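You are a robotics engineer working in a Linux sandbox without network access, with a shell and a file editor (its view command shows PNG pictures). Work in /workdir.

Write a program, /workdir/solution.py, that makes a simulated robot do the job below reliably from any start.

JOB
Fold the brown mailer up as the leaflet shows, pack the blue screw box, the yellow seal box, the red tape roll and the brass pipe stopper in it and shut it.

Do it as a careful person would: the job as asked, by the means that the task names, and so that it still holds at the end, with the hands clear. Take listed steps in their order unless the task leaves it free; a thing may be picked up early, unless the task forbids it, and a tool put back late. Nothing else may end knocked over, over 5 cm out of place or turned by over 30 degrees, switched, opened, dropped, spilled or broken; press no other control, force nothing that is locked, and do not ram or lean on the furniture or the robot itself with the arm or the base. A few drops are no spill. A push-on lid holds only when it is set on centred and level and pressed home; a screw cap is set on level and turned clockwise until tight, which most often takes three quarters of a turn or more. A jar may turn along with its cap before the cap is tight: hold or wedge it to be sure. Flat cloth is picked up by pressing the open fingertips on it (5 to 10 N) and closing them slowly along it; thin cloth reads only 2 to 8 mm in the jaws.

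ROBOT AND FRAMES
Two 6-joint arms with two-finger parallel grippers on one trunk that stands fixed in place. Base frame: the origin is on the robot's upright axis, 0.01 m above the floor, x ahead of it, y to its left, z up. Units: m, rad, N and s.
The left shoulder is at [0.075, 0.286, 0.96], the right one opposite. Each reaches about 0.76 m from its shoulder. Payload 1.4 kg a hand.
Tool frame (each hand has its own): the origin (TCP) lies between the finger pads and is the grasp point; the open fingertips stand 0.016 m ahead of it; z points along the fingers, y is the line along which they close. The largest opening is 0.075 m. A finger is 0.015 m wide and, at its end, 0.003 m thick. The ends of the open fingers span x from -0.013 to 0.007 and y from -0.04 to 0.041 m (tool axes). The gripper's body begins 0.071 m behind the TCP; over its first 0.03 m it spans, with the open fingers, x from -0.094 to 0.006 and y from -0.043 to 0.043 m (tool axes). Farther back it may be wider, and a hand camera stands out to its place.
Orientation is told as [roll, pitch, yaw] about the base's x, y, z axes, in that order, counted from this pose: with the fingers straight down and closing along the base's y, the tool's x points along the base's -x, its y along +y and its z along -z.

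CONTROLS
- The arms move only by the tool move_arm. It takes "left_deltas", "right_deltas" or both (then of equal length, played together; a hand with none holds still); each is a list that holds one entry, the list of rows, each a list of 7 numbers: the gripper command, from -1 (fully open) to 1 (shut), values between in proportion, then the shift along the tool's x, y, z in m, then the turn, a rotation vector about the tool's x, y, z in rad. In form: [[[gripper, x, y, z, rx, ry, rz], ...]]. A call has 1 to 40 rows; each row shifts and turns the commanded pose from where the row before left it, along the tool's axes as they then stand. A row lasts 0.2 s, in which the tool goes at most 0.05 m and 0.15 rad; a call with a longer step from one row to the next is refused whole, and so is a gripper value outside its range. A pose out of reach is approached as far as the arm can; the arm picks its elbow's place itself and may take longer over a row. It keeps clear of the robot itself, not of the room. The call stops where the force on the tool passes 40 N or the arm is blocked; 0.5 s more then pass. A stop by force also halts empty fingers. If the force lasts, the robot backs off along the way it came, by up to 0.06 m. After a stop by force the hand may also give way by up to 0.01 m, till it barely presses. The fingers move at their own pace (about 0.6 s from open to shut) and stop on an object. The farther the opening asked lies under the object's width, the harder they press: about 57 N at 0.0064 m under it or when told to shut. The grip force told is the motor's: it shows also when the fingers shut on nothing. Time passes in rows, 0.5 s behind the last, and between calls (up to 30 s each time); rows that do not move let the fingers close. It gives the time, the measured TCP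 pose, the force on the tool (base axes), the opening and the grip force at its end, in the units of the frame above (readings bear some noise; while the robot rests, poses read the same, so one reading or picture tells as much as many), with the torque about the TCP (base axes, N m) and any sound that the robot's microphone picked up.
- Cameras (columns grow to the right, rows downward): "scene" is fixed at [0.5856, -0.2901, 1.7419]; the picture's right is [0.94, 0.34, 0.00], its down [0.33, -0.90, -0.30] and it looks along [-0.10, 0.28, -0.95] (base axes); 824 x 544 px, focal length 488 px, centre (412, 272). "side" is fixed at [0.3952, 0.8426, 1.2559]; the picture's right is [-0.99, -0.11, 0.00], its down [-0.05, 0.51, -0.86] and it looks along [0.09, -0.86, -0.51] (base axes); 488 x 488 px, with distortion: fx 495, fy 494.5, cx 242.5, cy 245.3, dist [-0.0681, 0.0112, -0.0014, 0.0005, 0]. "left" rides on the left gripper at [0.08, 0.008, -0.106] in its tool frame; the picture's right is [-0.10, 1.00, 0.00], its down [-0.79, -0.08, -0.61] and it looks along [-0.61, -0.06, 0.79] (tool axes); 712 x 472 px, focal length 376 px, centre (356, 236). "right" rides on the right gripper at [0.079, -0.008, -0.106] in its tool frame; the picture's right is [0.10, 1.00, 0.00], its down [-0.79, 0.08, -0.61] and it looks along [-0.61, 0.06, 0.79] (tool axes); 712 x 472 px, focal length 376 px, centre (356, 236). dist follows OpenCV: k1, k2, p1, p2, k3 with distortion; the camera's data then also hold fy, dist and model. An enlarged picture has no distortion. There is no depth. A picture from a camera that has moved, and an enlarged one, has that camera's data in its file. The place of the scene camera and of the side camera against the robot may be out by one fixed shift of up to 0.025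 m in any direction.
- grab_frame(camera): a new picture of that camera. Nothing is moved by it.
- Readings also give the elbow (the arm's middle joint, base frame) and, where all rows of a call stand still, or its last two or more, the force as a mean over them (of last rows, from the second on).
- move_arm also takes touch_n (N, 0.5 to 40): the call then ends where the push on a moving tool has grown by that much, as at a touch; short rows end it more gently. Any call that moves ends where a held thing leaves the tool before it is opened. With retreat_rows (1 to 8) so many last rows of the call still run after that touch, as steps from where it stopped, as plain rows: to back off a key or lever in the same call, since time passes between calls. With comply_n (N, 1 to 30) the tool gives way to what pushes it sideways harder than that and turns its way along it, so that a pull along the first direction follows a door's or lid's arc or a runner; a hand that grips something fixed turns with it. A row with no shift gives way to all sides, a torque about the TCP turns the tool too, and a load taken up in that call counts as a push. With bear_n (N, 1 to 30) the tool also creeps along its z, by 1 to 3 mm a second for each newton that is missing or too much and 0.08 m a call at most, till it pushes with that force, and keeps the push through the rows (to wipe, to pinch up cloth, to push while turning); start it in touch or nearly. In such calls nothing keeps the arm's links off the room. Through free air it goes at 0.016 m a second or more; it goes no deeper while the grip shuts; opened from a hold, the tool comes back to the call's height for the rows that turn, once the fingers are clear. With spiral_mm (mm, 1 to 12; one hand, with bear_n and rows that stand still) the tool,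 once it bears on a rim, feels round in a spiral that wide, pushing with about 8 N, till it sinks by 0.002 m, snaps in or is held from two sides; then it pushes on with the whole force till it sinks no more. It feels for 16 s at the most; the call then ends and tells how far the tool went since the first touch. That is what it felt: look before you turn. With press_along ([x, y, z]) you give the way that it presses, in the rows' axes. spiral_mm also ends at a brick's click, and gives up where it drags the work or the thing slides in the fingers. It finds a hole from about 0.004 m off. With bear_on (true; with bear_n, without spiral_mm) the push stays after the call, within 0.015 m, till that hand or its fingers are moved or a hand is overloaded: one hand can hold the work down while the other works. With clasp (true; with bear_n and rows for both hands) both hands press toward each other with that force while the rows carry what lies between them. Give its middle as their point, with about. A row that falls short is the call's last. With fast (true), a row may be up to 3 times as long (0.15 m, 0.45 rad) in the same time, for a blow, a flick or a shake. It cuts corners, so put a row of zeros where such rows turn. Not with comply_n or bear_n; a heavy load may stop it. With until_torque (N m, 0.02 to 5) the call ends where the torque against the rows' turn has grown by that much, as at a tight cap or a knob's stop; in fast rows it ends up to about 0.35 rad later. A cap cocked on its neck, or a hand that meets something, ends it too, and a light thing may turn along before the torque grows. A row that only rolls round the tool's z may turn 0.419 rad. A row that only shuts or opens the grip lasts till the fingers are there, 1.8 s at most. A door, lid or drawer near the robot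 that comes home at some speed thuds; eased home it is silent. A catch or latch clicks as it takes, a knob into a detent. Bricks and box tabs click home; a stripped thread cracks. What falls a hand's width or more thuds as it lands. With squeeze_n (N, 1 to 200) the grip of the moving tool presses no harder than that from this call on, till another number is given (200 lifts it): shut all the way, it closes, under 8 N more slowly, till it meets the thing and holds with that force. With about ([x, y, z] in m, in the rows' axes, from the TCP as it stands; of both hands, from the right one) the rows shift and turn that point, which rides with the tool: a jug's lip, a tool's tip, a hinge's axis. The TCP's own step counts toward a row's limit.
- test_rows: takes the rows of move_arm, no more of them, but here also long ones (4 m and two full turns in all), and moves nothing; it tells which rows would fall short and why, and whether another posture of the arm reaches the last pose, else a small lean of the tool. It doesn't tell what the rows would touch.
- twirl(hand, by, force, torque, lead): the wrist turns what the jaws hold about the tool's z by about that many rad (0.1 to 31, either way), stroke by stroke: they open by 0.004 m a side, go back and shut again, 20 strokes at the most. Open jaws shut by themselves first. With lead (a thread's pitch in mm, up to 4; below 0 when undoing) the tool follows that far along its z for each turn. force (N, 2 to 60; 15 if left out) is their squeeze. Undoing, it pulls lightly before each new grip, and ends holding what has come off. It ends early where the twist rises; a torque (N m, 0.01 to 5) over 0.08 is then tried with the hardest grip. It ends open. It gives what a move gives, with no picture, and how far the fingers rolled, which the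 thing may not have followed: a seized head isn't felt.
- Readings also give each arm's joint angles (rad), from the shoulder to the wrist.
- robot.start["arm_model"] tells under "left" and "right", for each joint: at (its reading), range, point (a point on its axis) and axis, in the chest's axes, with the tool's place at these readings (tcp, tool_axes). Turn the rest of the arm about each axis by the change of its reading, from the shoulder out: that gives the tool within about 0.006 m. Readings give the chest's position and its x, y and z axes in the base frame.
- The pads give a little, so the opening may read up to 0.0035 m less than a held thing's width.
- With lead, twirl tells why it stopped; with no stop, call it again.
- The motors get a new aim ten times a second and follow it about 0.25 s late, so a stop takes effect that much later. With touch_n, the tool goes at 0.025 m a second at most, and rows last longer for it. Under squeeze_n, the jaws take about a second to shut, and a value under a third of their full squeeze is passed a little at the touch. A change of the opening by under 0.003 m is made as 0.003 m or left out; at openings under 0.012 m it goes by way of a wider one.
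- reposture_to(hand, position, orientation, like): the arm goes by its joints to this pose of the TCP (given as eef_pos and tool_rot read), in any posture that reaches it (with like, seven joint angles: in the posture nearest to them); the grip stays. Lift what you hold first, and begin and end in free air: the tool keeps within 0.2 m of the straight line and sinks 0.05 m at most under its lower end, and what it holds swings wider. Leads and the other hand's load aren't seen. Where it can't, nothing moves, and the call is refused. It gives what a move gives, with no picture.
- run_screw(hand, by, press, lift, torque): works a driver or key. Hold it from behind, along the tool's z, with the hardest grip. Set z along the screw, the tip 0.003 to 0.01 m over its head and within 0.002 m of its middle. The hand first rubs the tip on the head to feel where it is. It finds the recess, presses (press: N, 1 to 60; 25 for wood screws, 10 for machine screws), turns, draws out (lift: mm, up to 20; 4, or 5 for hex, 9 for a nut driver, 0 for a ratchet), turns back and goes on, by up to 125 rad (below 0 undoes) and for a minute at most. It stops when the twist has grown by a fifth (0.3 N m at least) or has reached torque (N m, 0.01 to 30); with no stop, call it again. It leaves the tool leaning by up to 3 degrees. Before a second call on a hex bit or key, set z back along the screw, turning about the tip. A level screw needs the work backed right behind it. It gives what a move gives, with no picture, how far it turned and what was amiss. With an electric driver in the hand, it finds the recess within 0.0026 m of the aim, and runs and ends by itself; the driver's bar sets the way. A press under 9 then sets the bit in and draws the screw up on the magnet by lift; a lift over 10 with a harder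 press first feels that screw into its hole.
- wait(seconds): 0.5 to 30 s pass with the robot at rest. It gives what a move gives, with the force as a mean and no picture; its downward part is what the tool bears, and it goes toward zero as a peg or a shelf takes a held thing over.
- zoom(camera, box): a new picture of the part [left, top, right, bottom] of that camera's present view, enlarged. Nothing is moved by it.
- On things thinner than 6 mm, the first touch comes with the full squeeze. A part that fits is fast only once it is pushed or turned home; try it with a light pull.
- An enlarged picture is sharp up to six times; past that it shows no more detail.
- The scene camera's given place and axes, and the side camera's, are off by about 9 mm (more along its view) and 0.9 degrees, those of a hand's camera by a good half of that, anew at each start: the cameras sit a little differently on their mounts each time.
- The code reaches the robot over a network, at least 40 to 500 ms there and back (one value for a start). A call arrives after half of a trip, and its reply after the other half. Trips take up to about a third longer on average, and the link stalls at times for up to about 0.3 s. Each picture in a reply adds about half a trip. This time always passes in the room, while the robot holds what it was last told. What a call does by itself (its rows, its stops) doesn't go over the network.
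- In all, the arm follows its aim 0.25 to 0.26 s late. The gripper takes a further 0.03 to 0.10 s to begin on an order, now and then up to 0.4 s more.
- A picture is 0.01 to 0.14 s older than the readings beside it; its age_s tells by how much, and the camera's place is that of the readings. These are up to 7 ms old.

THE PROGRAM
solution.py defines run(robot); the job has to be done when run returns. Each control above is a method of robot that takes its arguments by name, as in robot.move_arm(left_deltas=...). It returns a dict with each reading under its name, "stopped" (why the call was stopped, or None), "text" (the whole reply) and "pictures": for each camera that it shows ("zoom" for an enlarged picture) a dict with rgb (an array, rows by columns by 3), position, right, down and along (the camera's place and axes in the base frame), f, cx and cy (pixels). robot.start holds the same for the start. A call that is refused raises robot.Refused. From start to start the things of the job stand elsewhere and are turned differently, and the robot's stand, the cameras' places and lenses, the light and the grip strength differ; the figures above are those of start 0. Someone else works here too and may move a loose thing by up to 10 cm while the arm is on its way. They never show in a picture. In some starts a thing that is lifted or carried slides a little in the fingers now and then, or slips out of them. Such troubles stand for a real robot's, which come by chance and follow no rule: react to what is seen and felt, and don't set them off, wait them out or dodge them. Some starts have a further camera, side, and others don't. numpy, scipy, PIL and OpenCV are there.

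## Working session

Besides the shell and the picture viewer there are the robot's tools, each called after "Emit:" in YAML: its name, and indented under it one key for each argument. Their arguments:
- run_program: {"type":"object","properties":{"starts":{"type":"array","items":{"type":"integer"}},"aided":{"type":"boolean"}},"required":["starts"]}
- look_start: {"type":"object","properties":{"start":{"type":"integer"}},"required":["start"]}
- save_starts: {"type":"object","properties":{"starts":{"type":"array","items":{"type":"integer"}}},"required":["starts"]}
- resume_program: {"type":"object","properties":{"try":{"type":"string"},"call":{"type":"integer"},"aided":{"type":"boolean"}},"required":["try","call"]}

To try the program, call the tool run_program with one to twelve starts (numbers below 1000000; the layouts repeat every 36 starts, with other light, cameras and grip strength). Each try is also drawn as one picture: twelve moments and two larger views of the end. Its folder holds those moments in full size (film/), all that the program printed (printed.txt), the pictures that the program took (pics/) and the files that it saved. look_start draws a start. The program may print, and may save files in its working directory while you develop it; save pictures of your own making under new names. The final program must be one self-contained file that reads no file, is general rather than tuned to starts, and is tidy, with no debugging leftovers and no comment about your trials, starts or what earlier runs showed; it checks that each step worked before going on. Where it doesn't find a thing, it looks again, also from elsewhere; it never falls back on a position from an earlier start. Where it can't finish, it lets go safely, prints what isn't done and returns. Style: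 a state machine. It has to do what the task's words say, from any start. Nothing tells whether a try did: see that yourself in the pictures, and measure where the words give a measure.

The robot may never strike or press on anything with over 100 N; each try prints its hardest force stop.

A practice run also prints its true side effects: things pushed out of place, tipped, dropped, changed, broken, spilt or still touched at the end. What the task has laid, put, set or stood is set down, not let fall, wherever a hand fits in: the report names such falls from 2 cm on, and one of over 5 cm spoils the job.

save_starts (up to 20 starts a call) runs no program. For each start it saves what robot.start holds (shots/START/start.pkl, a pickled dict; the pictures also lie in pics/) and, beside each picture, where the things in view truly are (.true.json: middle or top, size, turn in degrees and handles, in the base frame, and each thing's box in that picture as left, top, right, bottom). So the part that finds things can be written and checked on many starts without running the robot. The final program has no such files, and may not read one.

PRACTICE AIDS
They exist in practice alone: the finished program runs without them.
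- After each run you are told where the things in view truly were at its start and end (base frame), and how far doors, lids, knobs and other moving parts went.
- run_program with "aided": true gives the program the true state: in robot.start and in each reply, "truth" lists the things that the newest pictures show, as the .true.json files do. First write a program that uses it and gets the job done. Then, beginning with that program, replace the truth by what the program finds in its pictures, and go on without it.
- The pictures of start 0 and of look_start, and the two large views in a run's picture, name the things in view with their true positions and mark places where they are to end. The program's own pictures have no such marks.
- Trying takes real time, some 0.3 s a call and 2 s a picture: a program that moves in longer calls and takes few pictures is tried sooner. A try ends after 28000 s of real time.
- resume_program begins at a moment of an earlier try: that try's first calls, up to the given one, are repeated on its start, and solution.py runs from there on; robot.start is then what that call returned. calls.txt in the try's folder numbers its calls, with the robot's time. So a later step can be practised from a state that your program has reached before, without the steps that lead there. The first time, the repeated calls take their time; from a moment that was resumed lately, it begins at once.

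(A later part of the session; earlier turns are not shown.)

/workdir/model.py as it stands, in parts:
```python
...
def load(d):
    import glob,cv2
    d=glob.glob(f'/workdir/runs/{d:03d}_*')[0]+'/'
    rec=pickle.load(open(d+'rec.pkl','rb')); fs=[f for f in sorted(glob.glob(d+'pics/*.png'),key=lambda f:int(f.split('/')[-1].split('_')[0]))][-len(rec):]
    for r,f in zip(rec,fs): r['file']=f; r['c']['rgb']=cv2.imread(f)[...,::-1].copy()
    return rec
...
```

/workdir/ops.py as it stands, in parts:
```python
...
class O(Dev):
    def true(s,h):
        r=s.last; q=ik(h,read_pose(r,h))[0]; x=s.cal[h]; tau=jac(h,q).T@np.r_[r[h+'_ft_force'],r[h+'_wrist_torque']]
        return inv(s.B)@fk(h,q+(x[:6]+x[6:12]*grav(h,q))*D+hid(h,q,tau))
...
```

```bash
cd /workdir && cat src/50_cell.py src/60_hands.py
```

```text
# ---------------------------------------------------------------- moving and looking

def other(side):
    return SIDES[side == 'left']


class Cell:
    """The robot at the table, and what it knows about the mailer."""

    def __init__(self, robot):
        self.robot = robot
        self.arms = {side: Arm(side, robot.start) for side in SIDES}
        self.place = level(380, 0, 750, 0)      # the middle of the arms' reach: where the search begins
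        self.angles = {}
        self.scene_error = np.eye(4)
        self.shots = []
        self.heard = ''

    def call(self, name, **arguments):
        reply = getattr(self.robot, name)(**arguments)
        for side, arm in self.arms.items():
            if side + '_eef_pos' in reply:
                arm.note(reply)
        return reply

    def send(self, orders, pace, spin, **options):
        """Plays lists of (pose, opening), one for each hand, with at most pace and spin to a row."""
        rows = {side: [] for side in orders}
        for k in range(max(map(len, orders.values()))):
            goals = {side: path[min(k, len(path) - 1)] for side, path in orders.items()}
            ways = {side: to_vector(inv(self.arms[side].order) @ goals[side][0]) for side in orders}
            count = int(max(max(norm(way[:3]) / pace, norm(way[3:]) / spin) for way in ways.values())) + 1
            for side, (pose, opening) in goals.items():
                marks = [from_vector(ways[side] * i / count) for i in range(count + 1)]
                grip = float(np.clip(1 - 2 * opening / OPEN, -1, 1))
                rows[side] += [[grip, *(to_vector(inv(a) @ b) * np.repeat([.001, DEG], 3)).tolist()]
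                               for a, b in zip(marks, marks[1:])]
                self.arms[side].order, self.arms[side].opening = pose, opening
        for first in range(0, max(map(len, rows.values())), 40):
            reply = self.call('move_arm', **{side + '_deltas': [rows[side][first:first + 40]] for side in rows},
                              **options)
            self.heard += reply['text']
            if reply['stopped'] or 'out of reach' in reply['text']:
                for side in orders:
                    self.arms[side].order = self.arms[side].read
                raise Setback(reply['stopped'] or 'a pose was out of reach')

    def move(self, paths, pace=12, spin=6, squeeze=200):
        """Takes each hand named in paths through its steps."""
        orders = {}
        for side, steps in paths.items():
            arm = self.arms[side]
            q = arm.aim(steps)[1]
            if arm.leeway(q).min() < .005 or self.room(side, q, steps[0].width) < 0:
                raise Setback(f'the {side} arm cannot make this move')
            orders[side] = [(pose, step.width) for pose, step in zip(arm.tool(q), steps)]
        self.send(orders, pace, spin, squeeze_n=squeeze)

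    def room(self, side, q, width):
        """The least distance of the arm, at these joint angles, from the rest of the robot."""
        centres, radii = self.arms[side].balls(q, width)
        partner = self.arms[other(side)]
        others, sizes = partner.balls(partner.joints(np.array([partner.read, partner.order])), partner.width)
        apart = cdist(centres.reshape(-1, 3), others.reshape(-1, 3)) - np.tile(sizes, 2)
        nearest = np.min([apart.min(1).reshape(centres.shape[:-1]) - 4,
                          *(box_distance(centres, *box) for box in TRUNK)], 0)
        return (nearest - radii).min()

    def clearance(self, side, q, width, first=0, angles=None):
        """The least distance of the arm's balls, from the first on, from the table and the mailer."""
        centres, radii = self.arms[side].balls(q, width)
        frames = self.place @ panel_frames({**self.angles, **(angles or {})})
        nearest = np.minimum(card_distance(frames, centres), centres[..., 2] - self.place[2, 3])
        return (nearest - radii)[..., first:].min()

    def ease(self, side, steps, angles=None):
        """How comfortably a hand can make these steps, its fingers touching the work; below 0 it cannot."""
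        arm, width = self.arms[side], max(step.width for step in steps)
        true, ordered = arm.aim(steps)
        both = np.r_[true, ordered]
        leeway = arm.leeway(both).min()
        if leeway < 0:
            return leeway - 1
        return min(leeway, self.room(side, both, width) / 150, self.clearance(side, true, width, BLADES, angles) / 50)

    def travel(self, side, step):
        """Takes a hand through free air to a step."""
        arm = self.arms[side]
        start, end = arm.joints(arm.order), arm.aim([step])[1][0]
        width = max(arm.width, step.width)

        def free(q):
            return min(self.room(side, q, width), self.clearance(side, q + arm.offset, width),
                       arm.leeway(q).min() * 500)

        def raised(q, height):
            pose = arm.tool(q)
            inward = unit((arm.shoulder - pose[:3, 3]) * [1, 1, 0]) * height * .3
            return np.clip(arm.joints(shift(*inward + height * Z) @ pose), arm.low + .05, arm.high - .05)
        need, chance = min(15, free(start) - 2, free(end) - 2), np.random.default_rng(0)
        routes = [[]] + [[raised(start, a), raised(end, b)]
                         for a, b in sorted(product((0, 50, 110, 180), repeat=2), key=sum)]
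        routes += [[raised(start, 50), raised((start + end) / 2, 120) + chance.normal(0, .4, 6), raised(end, 50)]
                   for _ in range(60)]
        for route in routes:
            marks = [start, *route, end]
            path = np.concatenate([np.linspace(a, b, int(abs(b - a).max() / .09) + 2)[1:]
                                   for a, b in zip(marks, marks[1:])])
            if free(path) >= need:
                self.send({side: [(pose, step.width) for pose in arm.tool(path)]}, 48, 8.4, squeeze_n=200)
                if norm(to_vector(inv(arm.order) @ arm.read) / np.repeat([8, 3], 3)) > 1:
                    arm.order = arm.read
                return
        raise Setback(f'the {side} arm finds no free way')

    def park(self, side):
        arm = self.arms[side]
        pose = level(150, 580 * arm.sign, 1000, 69 * arm.sign) @ turn(1, np.pi)
        if norm(arm.pose(False)[:3, 3] - pose[:3, 3]) > 40:
            self.travel(side, Step(pose, OPEN))

    def view(self, camera, box=None):
        """A new picture, with the parts that the robot hides marked."""
        reply = (self.call('grab_frame', camera=camera) if box is None else
                 self.call('zoom', camera=camera, box=[int(edge) for edge in box]))
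        picture = reply['pictures'][camera if box is None else 'zoom']
        if camera in SIDES:
            arm = self.arms[camera]
            view = View(picture, arm.pose(False) @ arm.mount)
            view.hide_hand(arm.pose(False), arm.width)
        else:
            view = View(picture, self.scene_error @ camera_pose(picture))
            corners = view.project(np.array(list(product(*zip(*TRUNK[0])))))[0]
            cv2.fillPoly(view.seen, [cv2.convexHull(corners[1::2].astype(np.int32))], 0)
        for side, arm in self.arms.items():
            if side != camera:
                view.hide_balls(*arm.balls(arm.joints(arm.pose(False)), arm.width))
        return view

    def overhead(self, point, radius):
        """An enlarged picture from the scene camera of what lies within radius of a point."""
        picture = self.robot.start['pictures']['scene']
        size = np.array(picture['rgb'].shape[1::-1])
        x, y, depth = apply(inv(self.scene_error @ camera_pose(picture)), point)
        half = size / size[1] * min(radius * picture['f'] / depth, size[1] / 2 - 1)
        middle = np.clip([picture['cx'], picture['cy']] + picture['f'] * np.array([x, y]) / depth, half, size - half)
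        return self.view('scene', [*middle - half, *middle + half])

    def match(self, view, free=None, doubt=(10, 10, 1, .15, .15, 4)):
        """The best fit of the mailer to a view; free names panels and the angles that they may have."""
        flat, fits = level(*self.place[:3, 3], heading(self.place)), []
        for reach, turns in ((0, [0]), (45, range(-12, 13, 2)), (150, range(-40, 41, 2))):
            place, angles = find_mailer(view, flat, self.angles, reach, turns) if reach else flat, dict(self.angles)
            if free:
                place = fit_mailer(view, place, angles, doubt, (), (14, 8, 4)).place
                for name, choices in free.items():
                    angles[name] = find_angle(view, place, angles, name, choices)[0]
            fits.append(fit_mailer(view, place, angles, doubt, list(free or ()), (14, 8, 4, 3, 3)[bool(free):]))
            if fits[-1].share > .75:
                break
        return max(fits, key=lambda fit: fit.share * fit.matched.sum() ** .5)

    def look(self, camera, free=None):
        """Brings the mailer's place, and the free angles, up to date; tells whether it was recognised."""
        view = self.view(camera) if camera in SIDES else self.overhead(apply(self.place, (0, 50, 0)), 260)
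        fit = self.match(view, free)
        if fit.share < .55 or fit.matched.sum() < 40:
            return None
        self.place, self.angles = fit.place, fit.angles
        return fit

    def gauge(self, side, pose):
        """Takes one picture of the flat blank for the calibration of the arms."""
        arm = self.arms[side]
        self.travel(side, Step(pose, OPEN))
        view = self.view(side)
        flat = level(*self.place[:3, 3], heading(self.place))
        fits = [fit_mailer(view, find_mailer(view, shift(z=rise) @ flat, {}, 75, range(-12, 13, 2)), {},
                           (20, 20, 20, 4, 4, 4), (), (30, 20, 14, 8, 4, 3, 3))
                for rise in ((0,) if any(shot[0] == side for shot in self.shots) else (-25, 0, 25))]
        fit = max(fits, key=lambda fit: fit.share)
        if fit.share > .7 and fit.matched.sum() > 80:
            self.shots.append((side, arm.joints(arm.read), inv(fit.place) @ view.pose,
                               find_camera_place(view, arm.drawn_mount)))
            self.calibrate()

    def calibrate(self):
        """Fits the joints' offsets, the cameras' mounts and the blank's place to the pictures taken."""
        for side, arm in self.arms.items():
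            places = [shot[3] for shot in self.shots if shot[0] == side and shot[3] is not None]
            if places:
                arm.drawn_mount[:3, 3] = np.median(places, 0)
        rough, tips = level(*self.place[:3, 3], heading(self.place)), shift(6, 0, 15.5)

        def misses(v):
            self.place, out = rough @ level(*v[30:]), [v[:30] / np.tile(np.repeat([3, .3, .4], [6, 6, 3]), 2)]
            for arm, part in zip(self.arms.values(), v[:30].reshape(2, 15)):
                arm.offset, arm.flex = part[:6] * DEG, FLEX * (1 + part[6:12])
                arm.mount = tips @ from_vector([0, 0, 0, *part[12:]]) @ inv(tips) @ arm.drawn_mount
                shots = [shot for shot in self.shots if shot[0] == arm.side]
                if shots:
                    q = np.array([shot[1] for shot in shots])
                    seen = self.place @ np.array([shot[2] for shot in shots]) @ inv(arm.mount)
                    out += [to_vector(d) / np.repeat([1, .3], 3) for d in inv(arm.tool(q + arm.sag(q))) @ seen]
            return np.concatenate(out)
        misses(least_squares(misses, np.zeros(34), loss='soft_l1', f_scale=2, max_nfev=12).x)
# ---------------------------------------------------------------- what the hands do

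def crease(name, angles=None, along=0):
    """The frame of a panel's crease: x outward in its parent's plane, y along it, z to the inside."""
    panel = PANELS[name]
    parent = panel_frames(angles or {})[NAMES.index(panel.parent)]
    return parent @ axes((*panel.pivot, 0), (*panel.outward, 0), Z) @ shift(y=along)


@dataclass
class Jaws:
    """A hand that works across a crease: it closes in the x-z plane of a frame on the mailer."""
    cell: Cell
    side: str
    local: np.ndarray
    flip: int       # the camera is on this side along the crease
    pitch: float    # the fingers point this far along the crease
    trim: np.ndarray = field(default_factory=lambda: np.zeros(3))

    @property
    def frame(self):
        return self.cell.place @ self.local @ shift(*self.trim)

    @property
    def arm(self):
        return self.cell.arms[self.side]

    def __call__(self, tilt, width, finger, x, z, force=(0, 0), grip=None, y=0):
        """The step with the tip of the inner (-1) or outer (1) finger, or their middle (0), at x and z.

        With no tilt the fingers point along -z; a positive tilt turns them toward x.
        """
        down = np.array([sin(tilt), 0, -cos(tilt)])
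        pose = axes(np.array([x, y, z]) - 3 * abs(sin(self.pitch)) * down, self.flip * Y,
                    down * cos(self.pitch) + Y * sin(self.pitch))
        at = TIP + Y * self.flip * finger * width / 2
        return Step(self.frame @ pose @ shift(*-at), width if grip is None else grip,
                    self.frame[:3, :3] @ [force[0], 0, force[1]], at)

    def move(self, steps, **options):
        self.cell.move({self.side: steps}, **options)

    def tip(self, finger=0):
        return apply(inv(self.frame) @ self.arm.pose(), TIP + Y * self.flip * finger * self.arm.width / 2)

    def tilt(self):
        x, _, z = (inv(self.frame) @ self.arm.pose())[:3, 2]
        return np.arctan2(x, -z) / DEG


def choose(cell, frames, steps, sides=SIDES, pitches=range(-40, 41, 10), flips=(1, -1), angles=None):
    """The hand and its bearing that make the steps most comfortably, and how comfortably."""
    rated = []
    for side, local, flip, pitch in product(sides, frames, flips, pitches):
        jaws = Jaws(cell, side, local, flip, pitch)
        ease = cell.ease(side, steps(jaws), angles)
        rated.append((min(ease, .2) - abs(pitch) / 600, ease, jaws))
    _, ease, jaws = max(rated, key=lambda entry: entry[0])
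    return jaws, ease
```

```bash
cd /workdir && cat devx.py ops.py solution.py v.py lg build.py
```

```text
import sys,os,copy,pickle,json
sys.path.insert(0,'/workdir')
import full
from full import *
import lib
from t_vis import draw
def short(n): return {'tuck':'tf','left wing':'llw','right wing':'rlw'}.get(n) or ''.join(w[0] for w in n.split())
fm=lambda v,n=1:' '.join(f'{x:.{n}f}' for x in np.ravel(v))
class DevMixin:
    def setup(s,call=0,st=None):
        s.log=open('log.txt','w'); s.n=call; s.st=st or {}; s.npic=0; s.truth={}
    def p(s,*a): print(*a,file=s.log,flush=True)
    def save(s):
        s.st[s.n]=pickle.dumps({k:v for k,v in s.__dict__.items() if k not in('robot','log','st','n','npic','lastview','truth','heard')}); pickle.dump(s.st,open('st.pkl','wb'))
    def call(s,name,**a):
        s.save(); r=super().call(name,**a); s.n+=1; s.t=r.get('t')
        if name in('zoom','grab_frame'): s.truth={t['name'].replace('brown mailer ',''):t for t in r.get('truth',[])}
        for k,v in r.items():
            if not k.startswith(('left','right','chest','truth','pictures','text','stopped','arm_model')) and k!='t': s.p(f'  c{s.n}',k,v)
        if r.get('stopped'): s.p(f'  c{s.n} STOP',r['stopped'][:110])
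        for l in r['text'].split('\n'):
            if 'out of reach' in l: s.p(f'  c{s.n} !!',l[:170])
        s.save(); return r
    def view(s,camera,box=None):
        s.lastview=v=super().view(camera,box); return v
    def shot(s,v,place=None,angles=None):
        cv2.imwrite(f'v{s.npic}.png',draw(v,s.place if place is None else place,s.angles if angles is None else angles)[...,::-1]); cv2.imwrite(f'r{s.npic}.png',v.rgb[...,::-1])
        pickle.dump(dict(pose=v.pose,focal=v.focal,centre=v.centre,seen=np.packbits(v.seen>.5),place=s.place,angles=s.angles,truth=s.truth),open(f'r{s.npic}.pkl','wb')); s.npic+=1
    def true_angles(s): return ' '.join(f"{''.join(w[0] for w in k.split())}{t['now']:.0f}" for k,t in sorted(s.truth.items()) if abs(t.get('now',0))>1.5)
    def match(s,view,free=None,**k):
        f=super().match(view,free,**k); s.shot(view,f.place,f.angles)
        s.p(f'V{s.npic-1} c{s.n} {f.share:.2f}/{f.matched.sum():.0f} d',fm(to_vector(inv(s.place)@f.place)[[0,1,2,5]],0),*[f'{short(n)}={f.angles.get(n,0):.0f}/{f.matched[NAMES.index(n)]}' for n in free or()],'|',s.true_angles()); return f
    def see(s,note='',P=(0,0,30),r=150,cam='scene'):
        if cam=='side':
            c=s.robot.start['pictures']['side']; uv,z=lib.project(c,apply(s.place,P)); k=r*c['f']/z; uv=np.clip(uv,k,c['rgb'].shape[1::-1]-k*np.ones(2)); v=s.view('side',[*uv-k,*uv+k]); v.seen[:]=1
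        else: v=s.overhead(apply(s.place,P),r) if cam=='scene' else s.view(cam)
        s.shot(v); s.p(f'S{s.npic-1} c{s.n}',note,s.true_angles())
    def tell(s,j,note=''):
        a=j.arm; s.p(f' c{s.n} {note} in',fm(j.tip(-1)),'out',fm(j.tip(1)[::2]),f'a{j.tilt():.1f} w{a.width:.1f} F',fm(a.force@j.frame[:3,:3],0))
class DevCell(DevMixin,Cell): pass
class Shim:
    def __init__(s,robot,start): s._r=robot; s.start=start
    def __getattr__(s,k): return getattr(s._r,k)
def make(robot,run=None,call=0):
    if run is None:
        c=DevCell(robot); c.setup(); pickle.dump({k:v for k,v in robot.start.items()},open('start.pkl','wb')); return c
    import glob,shutil
    d=glob.glob(f'/workdir/runs/{run:03d}_*')[0]; shutil.copy(d+'/start.pkl','start.pkl')
    c=DevCell(Shim(robot,pickle.load(open('start.pkl','rb')))); st={k:v for k,v in pickle.load(open(d+'/st.pkl','rb')).items() if k<=call}
    c.__dict__.update(pickle.loads(st[call])); c.setup(call,st); return c
from dev import *
import model,kin,copy
G=lambda w:1-2*min(max(w,0),75)/75
S_,C_=lambda a:np.sin(a*D),lambda a:np.cos(a*D)
def hinge(o,u,n=(0,0,1)):
    u=unit(u); n=unit(n); return tf(np.c_[u,np.cross(n,u),n],o)
FL={'fw':(hinge((35,-56.5,0),(0,-1,0)),64.2,180),'tf':(hinge((0,231.3,0),(0,1,0)),58,155)}
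for s,k in(('r',1),('l',-1)):
    FL[s+'fe']=(hinge((90*k,-83,0),(k,0,0)),52,59);FL[s+'be']=(hinge((90*k,80,0),(k,0,0)),52,59);FL[s+'lw']=(hinge((82*k,187,0),(k,0,0)),55.7,100);FL[s+'iw']=(hinge((165.2*k,0,0),(k,0,0)),61.8,107)
class Grip:
    def __init__(s,H,flip,pitch): s.H,s.flip,s.pitch=H,flip,pitch
    def __call__(s,a,w,side,u,z,F=None,g=None,t=0):
        z0=np.array([S_(a),0,-C_(a)]); zz=z0*C_(s.pitch)+[0,S_(s.pitch),0]
        R=tool((0,0,0),zz,(0,s.flip,0))[:3,:3]; at=np.array([0,np.sign(R[:,1]@[C_(a),0,S_(a)])*side*w/2,16])
        T=s.H@tf(R,np.array([u,t,z])-3*abs(S_(s.pitch))*z0-R@at)
        return dict(T=T,w=w if g is None else g,at=at,F=None if F is None else s.H[:3,:3]@[F[0],0,F[1]])
KS=np.array([250,300,200,12.8,12.8,10.2]); CF=np.array([.04,.04,.04,.35,.45,.4])*D; BL=np.array([.1,.1,.15,.2,.2,.2])*D
def hid(h,q,tau):
    g=grav(h,q); return CF*tau+BL*(np.tanh((tau+g)/.2)-np.tanh(g/.2))
class O(Dev):
    def true(s,h):
        r=s.last; q=ik(h,read_pose(r,h))[0]; x=s.cal[h]; tau=jac(h,q).T@np.r_[r[h+'_ft_force'],r[h+'_wrist_torque']]
        return inv(s.B)@fk(h,q+(x[:6]+x[6:12]*grav(h,q))*D+hid(h,q,tau))
    def command(s,h,p):
        q,m=ik(h,s.B@p['T']); x=s.cal[h]; qc=q-(x[:6]+x[6:12]*grav(h,q))*D
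        if p['F'] is not None:
            tau=-jac(h,q,p['at'])[:3].T@(s.B[:3,:3]@p['F']); qc=qc-tau/KS-hid(h,q,tau)
        C=fk(h,qc); return C,min(ik(h,C)[1],m+0.02,np.min(qc-QLO),np.min(QHI-qc))
    def __init__(s,robot,start,run=None,call=1):
        super().__init__(robot,start); s.ang={}; s.n=call; s.st={}; f=f'/workdir/runs/{run or 0:03d}_start{start}/st.pkl'
        if os.path.exists(f):
            s.st={k:v for k,v in pickle.load(open(f,'rb')).items() if k<=call}; s.cmd,s.g,s.B,s.ang,last=copy.deepcopy(s.st[max(s.st)])
            if not hasattr(type(robot),'dry'): s.last=last
    def save(s):
        s.st[s.n]=copy.deepcopy((s.cmd,s.g,s.B,s.ang,{k:v for k,v in s.last.items() if k not in('pictures','truth')})); pickle.dump(s.st,open('st.pkl','wb'))
    def move(s,**kw):
        r=super().move(**kw); s.save(); return r
    def p(s,*a):
        if not isinstance(a[0],int): print(*a,file=s.log,flush=True)
    def locate(s,note='',P=(0,0,0),half=170,cam='scene'):
        s.zoom(cam,app(s.B,P),half); old=s.B; s.ang.update(s.angles())
        try:
            th=[dict(t,now=5) for t in s.truth.values()]; B=truth_frame(th); dz=B[2,3]-old[2,3]; B[2,3]=old[2,3]
            if sum(k in s.truth for k in('front wall','back wall','left outer wall','right outer wall'))>1: s.B=B
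        except KeyError: s.p('no base'); dz=0
        d=inv(old)@s.B; s.save()
        s.p(f'SEE{len(s.rec)-1} c{s.n}',note,' '.join(f'{k}{v}' for k,v in s.angles().items() if abs(v)>1),'| d',*np.round(d[:2,3]).astype(int),round(dz),round(rv(d[:3,:3])[2]/D,1))
    def do(s,h,ps,gr=None,note='',**kw):
        if s.margin(h,ps)<0.01: raise RuntimeError(f'reach {h} {note} {[round(float(s.command(h,p)[1]),2) for p in ps]}')
        r=s.move(**{h:[(s.command(h,p)[0],G(p['w'])) for p in ps]},**kw)
        if gr or r['stopped']: s.tell(h,gr,note)
        for k,v in r.items():
            if 'sound' in k or 'heard' in k: s.p('  sound',v)
        if r['stopped'] and 'limit' in r['stopped']: raise SystemExit
        return r
    def tell(s,h,gr,note):
        r=s.last; H=gr.H if gr else np.eye(4); T=inv(H)@s.true(h); w=r[h+'_width']*1000; P=app(T,[[0,-w/2,16],[0,w/2,16]]); P=P[np.argsort(P[:,0])]; R=(s.B@H)[:3,:3].T
        f=lambda v,n=1:' '.join(f'{x:.{n}f}' for x in v)
        s.p(f' c{s.n} {note} in',f(P[0]),'out',f(P[1,::2]),f'a{np.arctan2(T[0,2],-T[2,2])/D:.1f} w{w:.1f} g{r[h+"_grasp_force"]:.0f} F',f(R@r[h+'_ft_force'],0),'M',f((R@r[h+'_wrist_torque'])[1:2],2),(r['stopped'] or '')[25:85])
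    def margin(s,h,ps):
        C=[s.command(h,p) for p in ps]; q=kin.solve(h,np.array([c[0] for c in C]))[0]
        return min(min(c[1] for c in C),(kin.body(*kin.spheres(h,q,max(p['w'] for p in ps))).min()-5)/150)
    def slide(s,h,x,y,yaw):
        E=inv(s.B)@tf(rz(yaw*D),[x,y,s.B[2,3]])
        if np.linalg.norm(E[:3,3])<15 and abs(rv(E[:3,:3])[2])<4*D: return
        def path(g): return [dict(p:=g(0,75,0,0,1.5,(0,-6)),T=interp(np.eye(4),E,u)@p['T']) for u in np.linspace(0,1,5)]+[dict(p:=g(0,75,0,0,z),T=E@p['T']) for z in(4,90)]
        g=s.choose(h,hinge((0,0,0),(1,0,0)),path); s.goto(h,g(0,75,0,0,90)); s.do(h,[g(0,75,0,0,7)],squeeze_n=200); s.do(h,path(g),step=10); s.locate('slid')
    def goto(s,h,p): s.travel(**{h:(p['T'],G(p['w']))})
    def park(s,h): s.travel(**{h:inv(s.B)@PARK[h]})
    def choose(s,h,H,f,pitches=range(-40,41,5),flips=(1,-1)):
        o=[(min(.2,m:=s.margin(h,f(g:=Grip(H,fl,p))))-abs(p)/500,m,g) for fl in flips for p in pitches]; _,m,g=max(o,key=lambda x:x[0])
        s.p('choose',h,g.flip,g.pitch,round(m,2)); return g
    def land(s,h,g,p):
        dz=(app(s.true(h),p['at'])-app(p['T'],p['at']))[2]
        if abs(dz)<15: g.H=tf(None,[0,0,dz])@g.H; s.p(' dz',round(dz,1))
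    def finger(s,h,g,side):
        T=inv(g.H)@s.true(h); w=s.last[h+'_width']*1000; return app(T,[0,side*np.sign(T[0,1])*w/2,16]),np.arctan2(T[0,2],-T[2,2])/D
    def lift(s,h,g,L,N=25,S=12,top=46,p=11):
        w0=min(75,L+p+3); af=-3/w0/D; a0=af-0.8; u=-(w0-L-3)
        s.do(h,[g(a0,w0,-1,u,7)],squeeze_n=200)
        s.do(h,[g(a0,w0,-1,u,1.5,(0,-n)) for n in(0,2,7)],step=4); s.land(h,g,g(a0,w0,0,u+w0/2,0))
        for i in range(3):
            r=s.do(h,[g(a0,w0,-1,u,1.5,(0,-N))],step=8); a=s.finger(h,g,-1)[1]
            g.H=tf(None,[0,0,np.clip((r[h+'_ft_force'][2]-N)/3.5,-3,3)])@g.H
            if abs(a-af)<0.8: break
            a0-=a-af
        s.do(h,[g(a0+e,L-u,-1,u,1.5,(0,-N),L+2) for e in(0,0,.3,.6)],squeeze_n=S)
        w=s.last[h+'_width']*1000; p=w-L
        s.do(h,[g(a,w+(L-3-w)*a/top,-1,u+p*a/top,1.5,(-S*.2*S_(a),-N),0) for a in np.r_[-1,np.linspace(1,top,12)]],g,f'tilt{i} {a:.1f} {w:.1f}',step=12,rs=0.1)
        w=s.last[h+'_width']*1000; ok=w>L-12; rest=.6*(top+3-15); u=s.finger(h,g,-1)[0][0]-1
        s.do(h,[g(a,w+(L+3-w)*k,-1,u,1.5,(0,-N+k*(N-3))) for k in np.linspace(0,1,5) for a in [top-k*(top-rest+2)]]+[g(rest-2,L+5,-1,u-1,4),g(rest/2,min(75,L+11),-1,u-7,5),g(0,min(75,L+11),-1,u-7,4)],step=12,squeeze_n=200)
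        return ok and rest
    def pinch(s,h,g,L,rest=18,a=0,S=25):
        if a==0:
            d=L*S_(rest); w=s.last[h+'_width']*1000; ps=[g(-1,w,1,L*C_(rest)+4,.5,(0,-4),0)]*4
        else:
            d=(L*S_(rest)-1)/C_(a); e=(L*C_(rest)+d*S_(a),.5); w=d/np.tan((rest-a)*D)+14
            s.do(h,[g(0,L+12,1,L+6,12),g(a,w,1,e[0]+7,10),g(a,w,1,*e)]); ps=[g(a,w-12,1,*e,g=0)]*4
        s.do(h,ps,g,'bite',squeeze_n=S)
        def V(th):
            w=d/np.tan((th-a)*D)+3; return g(a,w,1,L*C_(th)+d*S_(a)+1.5,L*S_(th)-d*C_(a),(0,-4),0)
        s.do(h,[V(th) for th in rest+5+(85+a-rest)*np.linspace(0,1,12)**1.5]+[V(90+a)]*2,g,'pinch')
        if s.last[h+'_width']<0.001: return 0
        P=app(inv(g.H)@s.true(h),[0,0,16]); return P[2]/C_(a)-3*abs(S_(g.pitch))
    def iron(s,h,g,L,r,k,top=175,mid=143,mu=0.3):
        s.do(h,[g(a-90,3,0,r*C_(a),r*S_(a),(0,-5),g=0) for a in np.linspace(90,mid,9)],g,'rot',step=8); s.locate('rot',g.H[:3,3]*.7,110)
        ps=[]
        for e in np.linspace(0,1,16):
            th=mid+(top-mid)*e; a=(mid-90)*(1-e)**1.2-5*e; w=8+(L-r+20)*S_(min(90,th-90-a+5)); f=k/360*(th-.6*(th-15))*D/r*1000/(abs(C_(th))+mu*S_(th))
            ps.append(g(a,w,1,r*C_(th)+1.5*S_(th)-min(10,30*e),r*S_(th)-1.5*C_(th),(-min(mu,abs(np.tan(th*D)))*f,-f)))
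        s.do(h,ps,g,'iron',step=8,squeeze_n=200); s.locate('ironed',g.H[:3,3]*.7,110)
        s.do(h,[g(-5,w,1,r*C_(th)-10+3*S_(th),r*S_(th)+2) for th in np.linspace(top,90,6)]+[g(0,w,1,-4,95)],step=15); s.locate('rest',g.H[:3,3]*.7,110)
    def fold(s,h,k,top=175,N=25,S=12,mid=143):
        H,L,kk=FL[k]; g=s.choose(h,H,lambda g:[g(0,65,-1,-7,95),g(46,55,-1,-7,1,(0,-N)),g(mid-90,3,0,-30,22)])
        s.goto(h,g(0,L+10,-1,-7,90))
        for i in range(2):
            ok=s.lift(h,g,L,N,S); s.locate(k,H[:3,3]*.7,110)
            if ok: break
        else: raise SystemExit
        r=s.pinch(h,g,L)
        if top: s.iron(h,g,L,r,kk,top,mid)
        return g,r
import sys; sys.path.insert(0,'/workdir')
from devx import *
def run(robot):
    c=make(robot)
    for s in SIDES: c.park(s)
    v=c.view('scene'); c.place=find_mailer(v,c.place,{},300,range(-180,180,5))
    v=c.overhead(apply(c.place,(0,60,0)),280); seen=c.match(v,doubt=(30,30,30,1,1,10)).place; c.place=level(*seen[:3,3],heading(seen))
    for side in SIDES:
        arm=c.arms[side]
        for x,y,z,yaw,ty,tx in [(-40,0,130,0,-10,0),(0,0,70,60,-10,0),(0,0,60,-60,-10,0),(0,0,70,0,-35,0),(-30,0,70,0,-10,35),(-30,0,70,0,-10,-35),(-100,60,60,0,0,0),(-100,-60,60,0,0,0)]:
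            d=c.place[:3,3]-arm.shoulder
            T=level(*c.place[:3,3],np.arctan2(d[1],d[0])/DEG)@turn(1,ty*DEG,(x,y,z))@turn(0,tx*DEG)@turn(2,yaw*DEG)@turn(1,np.pi)
            if c.ease(side,[Step(T,OPEN)])>.1: c.gauge(side,T); c.p(side,len(c.shots),fm(to_vector(c.place)),c.shots[-1][3])
        c.park(side)
    for a in c.arms.values(): c.p(fm(a.offset/DEG),'|',fm(a.flex/FLEX),'|',fm(np.std([to_vector(inv(a.tool(s[1]+a.sag(s[1])))@c.place@s[2]@inv(a.mount)) for s in c.shots if s[0]==a.side],0),2))
    c.scene_error=c.place@inv(seen); c.p(fm(to_vector(inv(c.place)@seen))); c.look('scene'); c.save()
import sys,glob,cv2
from model import sheet
a=sys.argv[1:]
d=sorted(glob.glob('/workdir/runs/*'))[-1] if a[0]=='-' else glob.glob(f'/workdir/runs/{int(a[0]):03d}_*')[0]
n=len(glob.glob(d+'/v*.png')); idx=[i%n for i in (eval(a[3],{'n':n}) if len(a)>3 else range(n))]
sheet([cv2.imread(f'{d}/{a[4] if len(a)>4 else "v"}{i}.png')[...,::-1] for i in idx],int(a[1]),float(a[2]),labels=idx)
#!/bin/sh
cat $(ls -d /workdir/runs/* | tail -1)/log.txt | cut -c1-${1:-200}
import glob,sys
s='\n\n'.join(open(f).read().strip('\n')+'\n' for f in sorted(glob.glob('/workdir/src/*.py')))
open('/workdir/full.py','w').write(s)
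if 'final' in sys.argv: open('/workdir/solution.py','w').write(s)
```

View /workdir/start0/pics/000_scene.png

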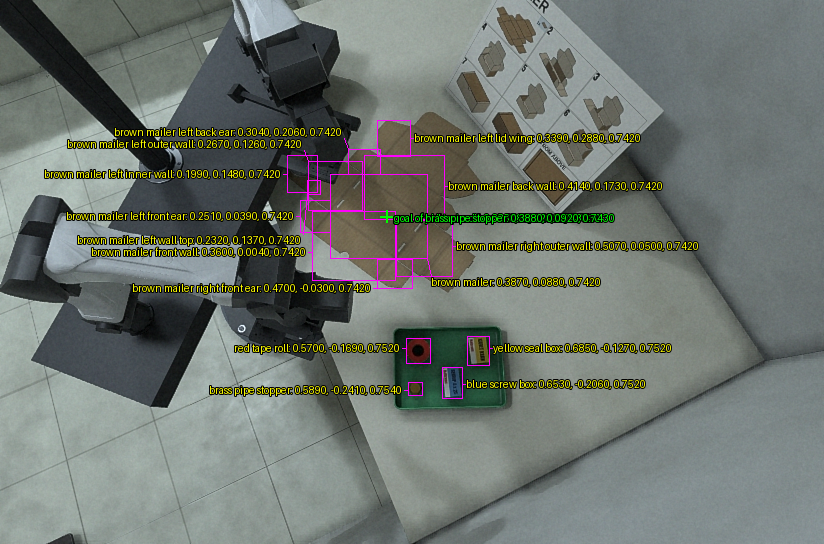

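```bash
cd /workdir && ls pics | head -50; ls runs; cat t_vis.py; cat model.py | tail -30; python3 - <<E
import json,glob
f=sorted(glob.glob('shots/33/pics/*.true.json'))
print(f)
for x in f[:3]:
    for t in json.load(open(x)): print(json.dumps(t)[:400])
E
```

```text
blank.png
leaf.png
m.png
rect_raw.png
sheet0.png
sheet1.png
sheet2.png
003_start5
004_start0
005_start2
006_start33
007_start33
008_start33
009_start33
010_start33
011_start33
012_start33
013_start33
014_start33
015_start33
016_start33
017_start33
018_start33
019_start33
020_start33
021_start33
022_start33
023_start33
024_start33
025_start33
026_start33
027_start33
028_start33
029_start33
030_start33
031_start33
032_start33
033_start33
034_start33
035_start33
036_start33
from full import *
import pickle,json,time,lib
np.set_printoptions(precision=1,suppress=True,linewidth=200)
def draw(view,place,angles):
    im=view.rgb.copy(); im[view.seen<.5]=im[view.seen<.5]//2+np.uint8([0,0,60]); r=Rims(view,place,angles)
    if len(r.panel):
        o,c=r.search(view,3)
        for p,ol,cc in zip(r.pixel,r.outline,c): cv2.circle(im,((p-.5)*8).astype(int).tolist(),10,((0,255,0) if ol else (0,255,255)) if cc>.25 else (255,0,0),-1,cv2.LINE_AA,3)
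    return im
if __name__=='__main__':
  out=[]
  for s in range(38):
    d=pickle.load(open(f'shots/{s}/start.pkl','rb')); B=lib.truth_frame(json.load(open(f'shots/{s}/pics/000_scene.true.json'))['things'])
    t=time.time(); v=View(d['pictures']['scene'],camera_pose(d['pictures']['scene']))
    for h in SIDES:
        a=Arm(h,d); v.hide_balls(*a.balls(a.joints(a.read),75))
    P=find_mailer(v,level(380,50,750,0),{},300,range(-180,180,5)); f=fit_mailer(v,P,{},[30,30,30,1,1,10],reaches=(8,5,3,3))
    e=to_vector(inv(B)@f.place); out.append([*e,f.share*100,f.matched.sum(),time.time()-t])
    if abs(e[5])>2 or f.share<.6: print(s,np.array(out[-1]))
  print(np.percentile(out,[0,50,100],axis=0))
    F={}
    for n,(par,pv,ax,poly) in PANELS.items():
        if par is None: F[n]=np.eye(4); continue
        R=rot([*ax,0],ang.get(n,0)*D); p=np.array([*pv,0.]); F[n]=F[par]@tf(R,p-R@p)
    return F
def draw(im,c,B,ang={},T=None,col=(0,255,0)):
    import cv2
    F=frames(ang)
    for n,(_,_,_,poly) in PANELS.items():
        P=np.c_[np.array(poly,float),np.full(len(poly),TH/2)]
        P=np.concatenate([np.linspace(a,b,8) for a,b in zip(P,np.roll(P,-1,0))])
        uv,z=project(c,app(B@F[n],P),T)
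        for i in range(len(P)-1):
            if z[i]>20 and z[i+1]>20: cv2.line(im,tuple(((uv[i]-.5)*8).astype(int)),tuple(((uv[i+1]-.5)*8).astype(int)),col,1,cv2.LINE_AA,3)
    return im
def load(d):
    import glob,cv2
    d=glob.glob(f'/workdir/runs/{d:03d}_*')[0]+'/'
    rec=pickle.load(open(d+'rec.pkl','rb')); fs=[f for f in sorted(glob.glob(d+'pics/*.png'),key=lambda f:int(f.split('/')[-1].split('_')[0]))][-len(rec):]
    for r,f in zip(rec,fs): r['file']=f; r['c']['rgb']=cv2.imread(f)[...,::-1].copy()
    return rec
def sheet(ims,cols=3,scale=1.0,out='/workdir/pics/m.png',labels=None):
    import cv2
    h=int(max(i.shape[0] for i in ims)*scale);w=int(max(i.shape[1] for i in ims)*scale)
    W=np.zeros((h*((len(ims)+cols-1)//cols),w*cols,3),np.uint8)
    for j,im in enumerate(ims):
        im=cv2.resize(im,None,fx=scale,fy=scale,interpolation=cv2.INTER_AREA)[:h,:w].copy()
        cv2.putText(im,str(labels[j] if labels else j),(3,14),0,0.5,(255,255,0),1,cv2.LINE_AA)
        W[j//cols*h:j//cols*h+im.shape[0],j%cols*w:j%cols*w+im.shape[1]]=im
    cv2.imwrite(out,W[...,::-1])
['shots/33/pics/000_left.true.json', 'shots/33/pics/000_right.true.json', 'shots/33/pics/000_scene.true.json', 'shots/33/pics/000_side.true.json']
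"time_s"
"things"
"time_s"
"things"
"time_s"
"things"
```

View /workdir/pics/leaf.png

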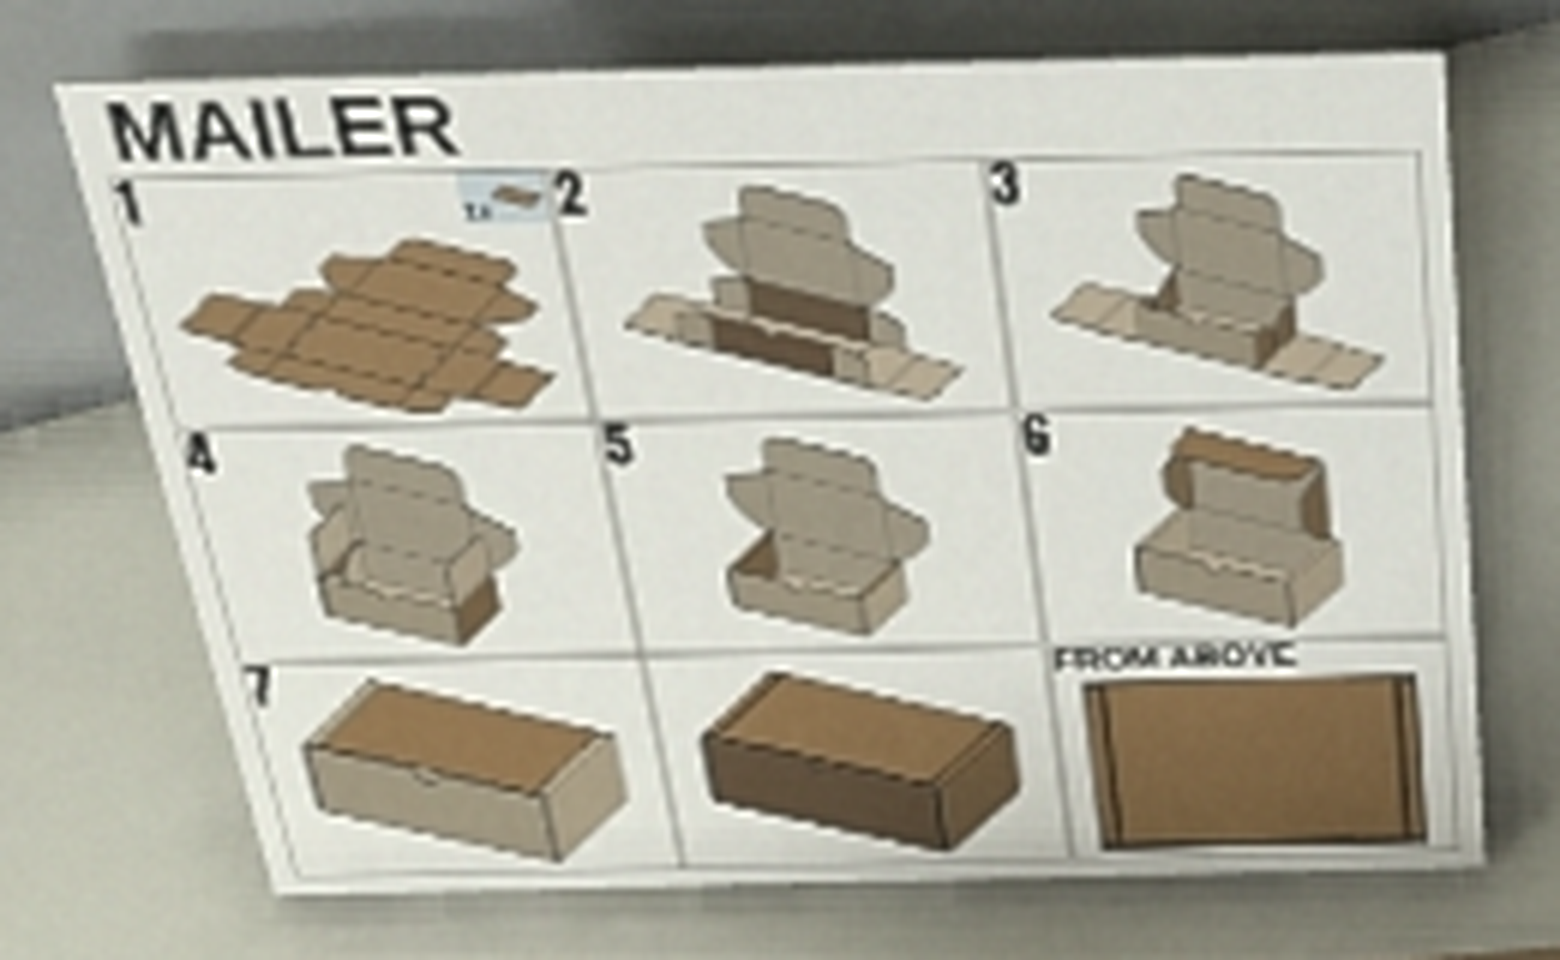

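```bash
cd /workdir && python3 - <<E
import json,glob
seen=set()
for x in sorted(glob.glob('shots/33/pics/*.true.json'))+sorted(glob.glob('shots/0/pics/*.true.json')):
    for t in json.load(open(x))['things']:
        if t['name'] not in seen: print(json.dumps(t)[:420]); seen.add(t['name'])
E
```

```text
{"name": "brown mailer", "centre": [0.355, 0.037, 0.753], "size": [0.186, 0.113, 0.003], "yaw": -67.0, "tilt": 0, "foot_top_z": [0.752, 0.755], "box": [228, 51, 461, 242]}
{"name": "blue screw box", "centre": [0.567, -0.235, 0.764], "size": [0.056, 0.032, 0.016], "yaw": 122.0, "tilt": 0, "foot_top_z": [0.756, 0.772]}
{"name": "brown mailer inside", "top": [0.359, 0.039, 0.755], "size": [0.142, 0.086], "yaw": -67.0}
{"name": "yellow seal box", "centre": [0.546, -0.317, 0.764], "size": [0.052, 0.036, 0.016], "yaw": 122.0, "tilt": 0, "foot_top_z": [0.756, 0.772], "box": [63, 312, 111, 348]}
{"name": "red tape roll", "centre": [0.655, -0.261, 0.764], "size": [0.046, 0.048, 0.016], "yaw": 118.0, "tilt": 0, "foot_top_z": [0.756, 0.772]}
{"name": "brass pipe stopper", "centre": [0.627, -0.192, 0.766], "size": [0.029, 0.025, 0.02], "yaw": 118.0, "tilt": 0, "foot_top_z": [0.756, 0.776]}
{"name": "brown mailer front wall", "centre": [0.274, 0.002, 0.753], "moves": "turns", "axis": [-0.39, 0.92, 0.0], "pivot": [0.303, 0.015, 0.753], "now": 0.0, "shut_open": [90.0, 0.0], "box": [178, 0, 409, 159]}
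{"name": "brown mailer left front ear", "centre": [0.23, 0.109, 0.753], "handles": [[0.226, 0.128, 0.753]], "moves": "turns", "axis": [0.92, 0.39, 0.0], "pivot": [0.238, 0.085, 0.753], "now": -0.0, "shut_open": [90.0, 0.0], "box": [385, 0, 470, 50]}
{"name": "brown mailer left outer wall", "centre": [0.306, 0.153, 0.753], "moves": "turns", "axis": [0.92, 0.39, 0.0], "pivot": [0.319, 0.123, 0.753], "now": -0.0, "shut_open": [90.0, 0.0], "box": [412, 1, 532, 165]}
{"name": "brown mailer left wall top", "centre": [0.292, 0.186, 0.753], "moves": "turns", "axis": [0.92, 0.39, 0.0], "pivot": [0.294, 0.183, 0.753], "now": 0.0, "shut_open": [90.0, 0.0], "box": [496, 2, 537, 129]}
{"name": "brown mailer right front ear", "centre": [0.32, -0.103, 0.753], "handles": [[0.331, -0.119, 0.753]], "moves": "turns", "axis": [-0.92, -0.39, 0.0], "pivot": [0.308, -0.081, 0.753], "now": -0.0, "shut_open": [90.0, 0.0], "box": [150, 100, 228, 180]}
{"name": "brown mailer back wall", "centre": [0.438, 0.072, 0.753], "moves": "turns", "axis": [0.39, -0.92, 0.0], "pivot": [0.408, 0.059, 0.753], "now": -0.0, "shut_open": [90.0, 0.0], "box": [301, 166, 480, 278]}
{"name": "brown mailer left inner wall", "centre": [0.279, 0.219, 0.753], "handles": [[0.269, 0.241, 0.753]], "moves": "turns", "axis": [0.92, 0.39, 0.0], "pivot": [0.291, 0.189, 0.753], "now": 0.0, "shut_open": [90.0, 0.0], "box": [503, 0, 615, 126]}
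{"name": "brown mailer left back ear", "centre": [0.391, 0.177, 0.753], "handles": [[0.38, 0.193, 0.753]], "moves": "turns", "axis": [0.92, 0.39, 0.0], "pivot": [0.403, 0.155, 0.753], "now": 0.0, "shut_open": [90.0, 0.0], "box": [459, 144, 525, 213]}
{"name": "brown mailer right outer wall", "centre": [0.405, -0.079, 0.753], "moves": "turns", "axis": [-0.92, -0.39, 0.0], "pivot": [0.392, -0.049, 0.753], "now": -0.0, "shut_open": [90.0, 0.0], "box": [175, 160, 298, 263]}
{"name": "brown mailer right inner wall", "centre": [0.432, -0.145, 0.753], "handles": [[0.442, -0.167, 0.753]], "moves": "turns", "axis": [-0.92, -0.39, 0.0], "pivot": [0.42, -0.115, 0.753], "now": 0.0, "shut_open": [90.0, 0.0], "box": [131, 196, 210, 263]}
{"name": "brown mailer left lid wing", "centre": [0.339, 0.288, 0.742], "handles": [[0.32, 0.306, 0.742]], "moves": "turns", "axis": [0.3, 0.95, 0.0], "pivot": [0.362, 0.28, 0.742], "now": 0.0, "shut_open": [90.0, 0.0], "box": [518, 73, 629, 142]}
```

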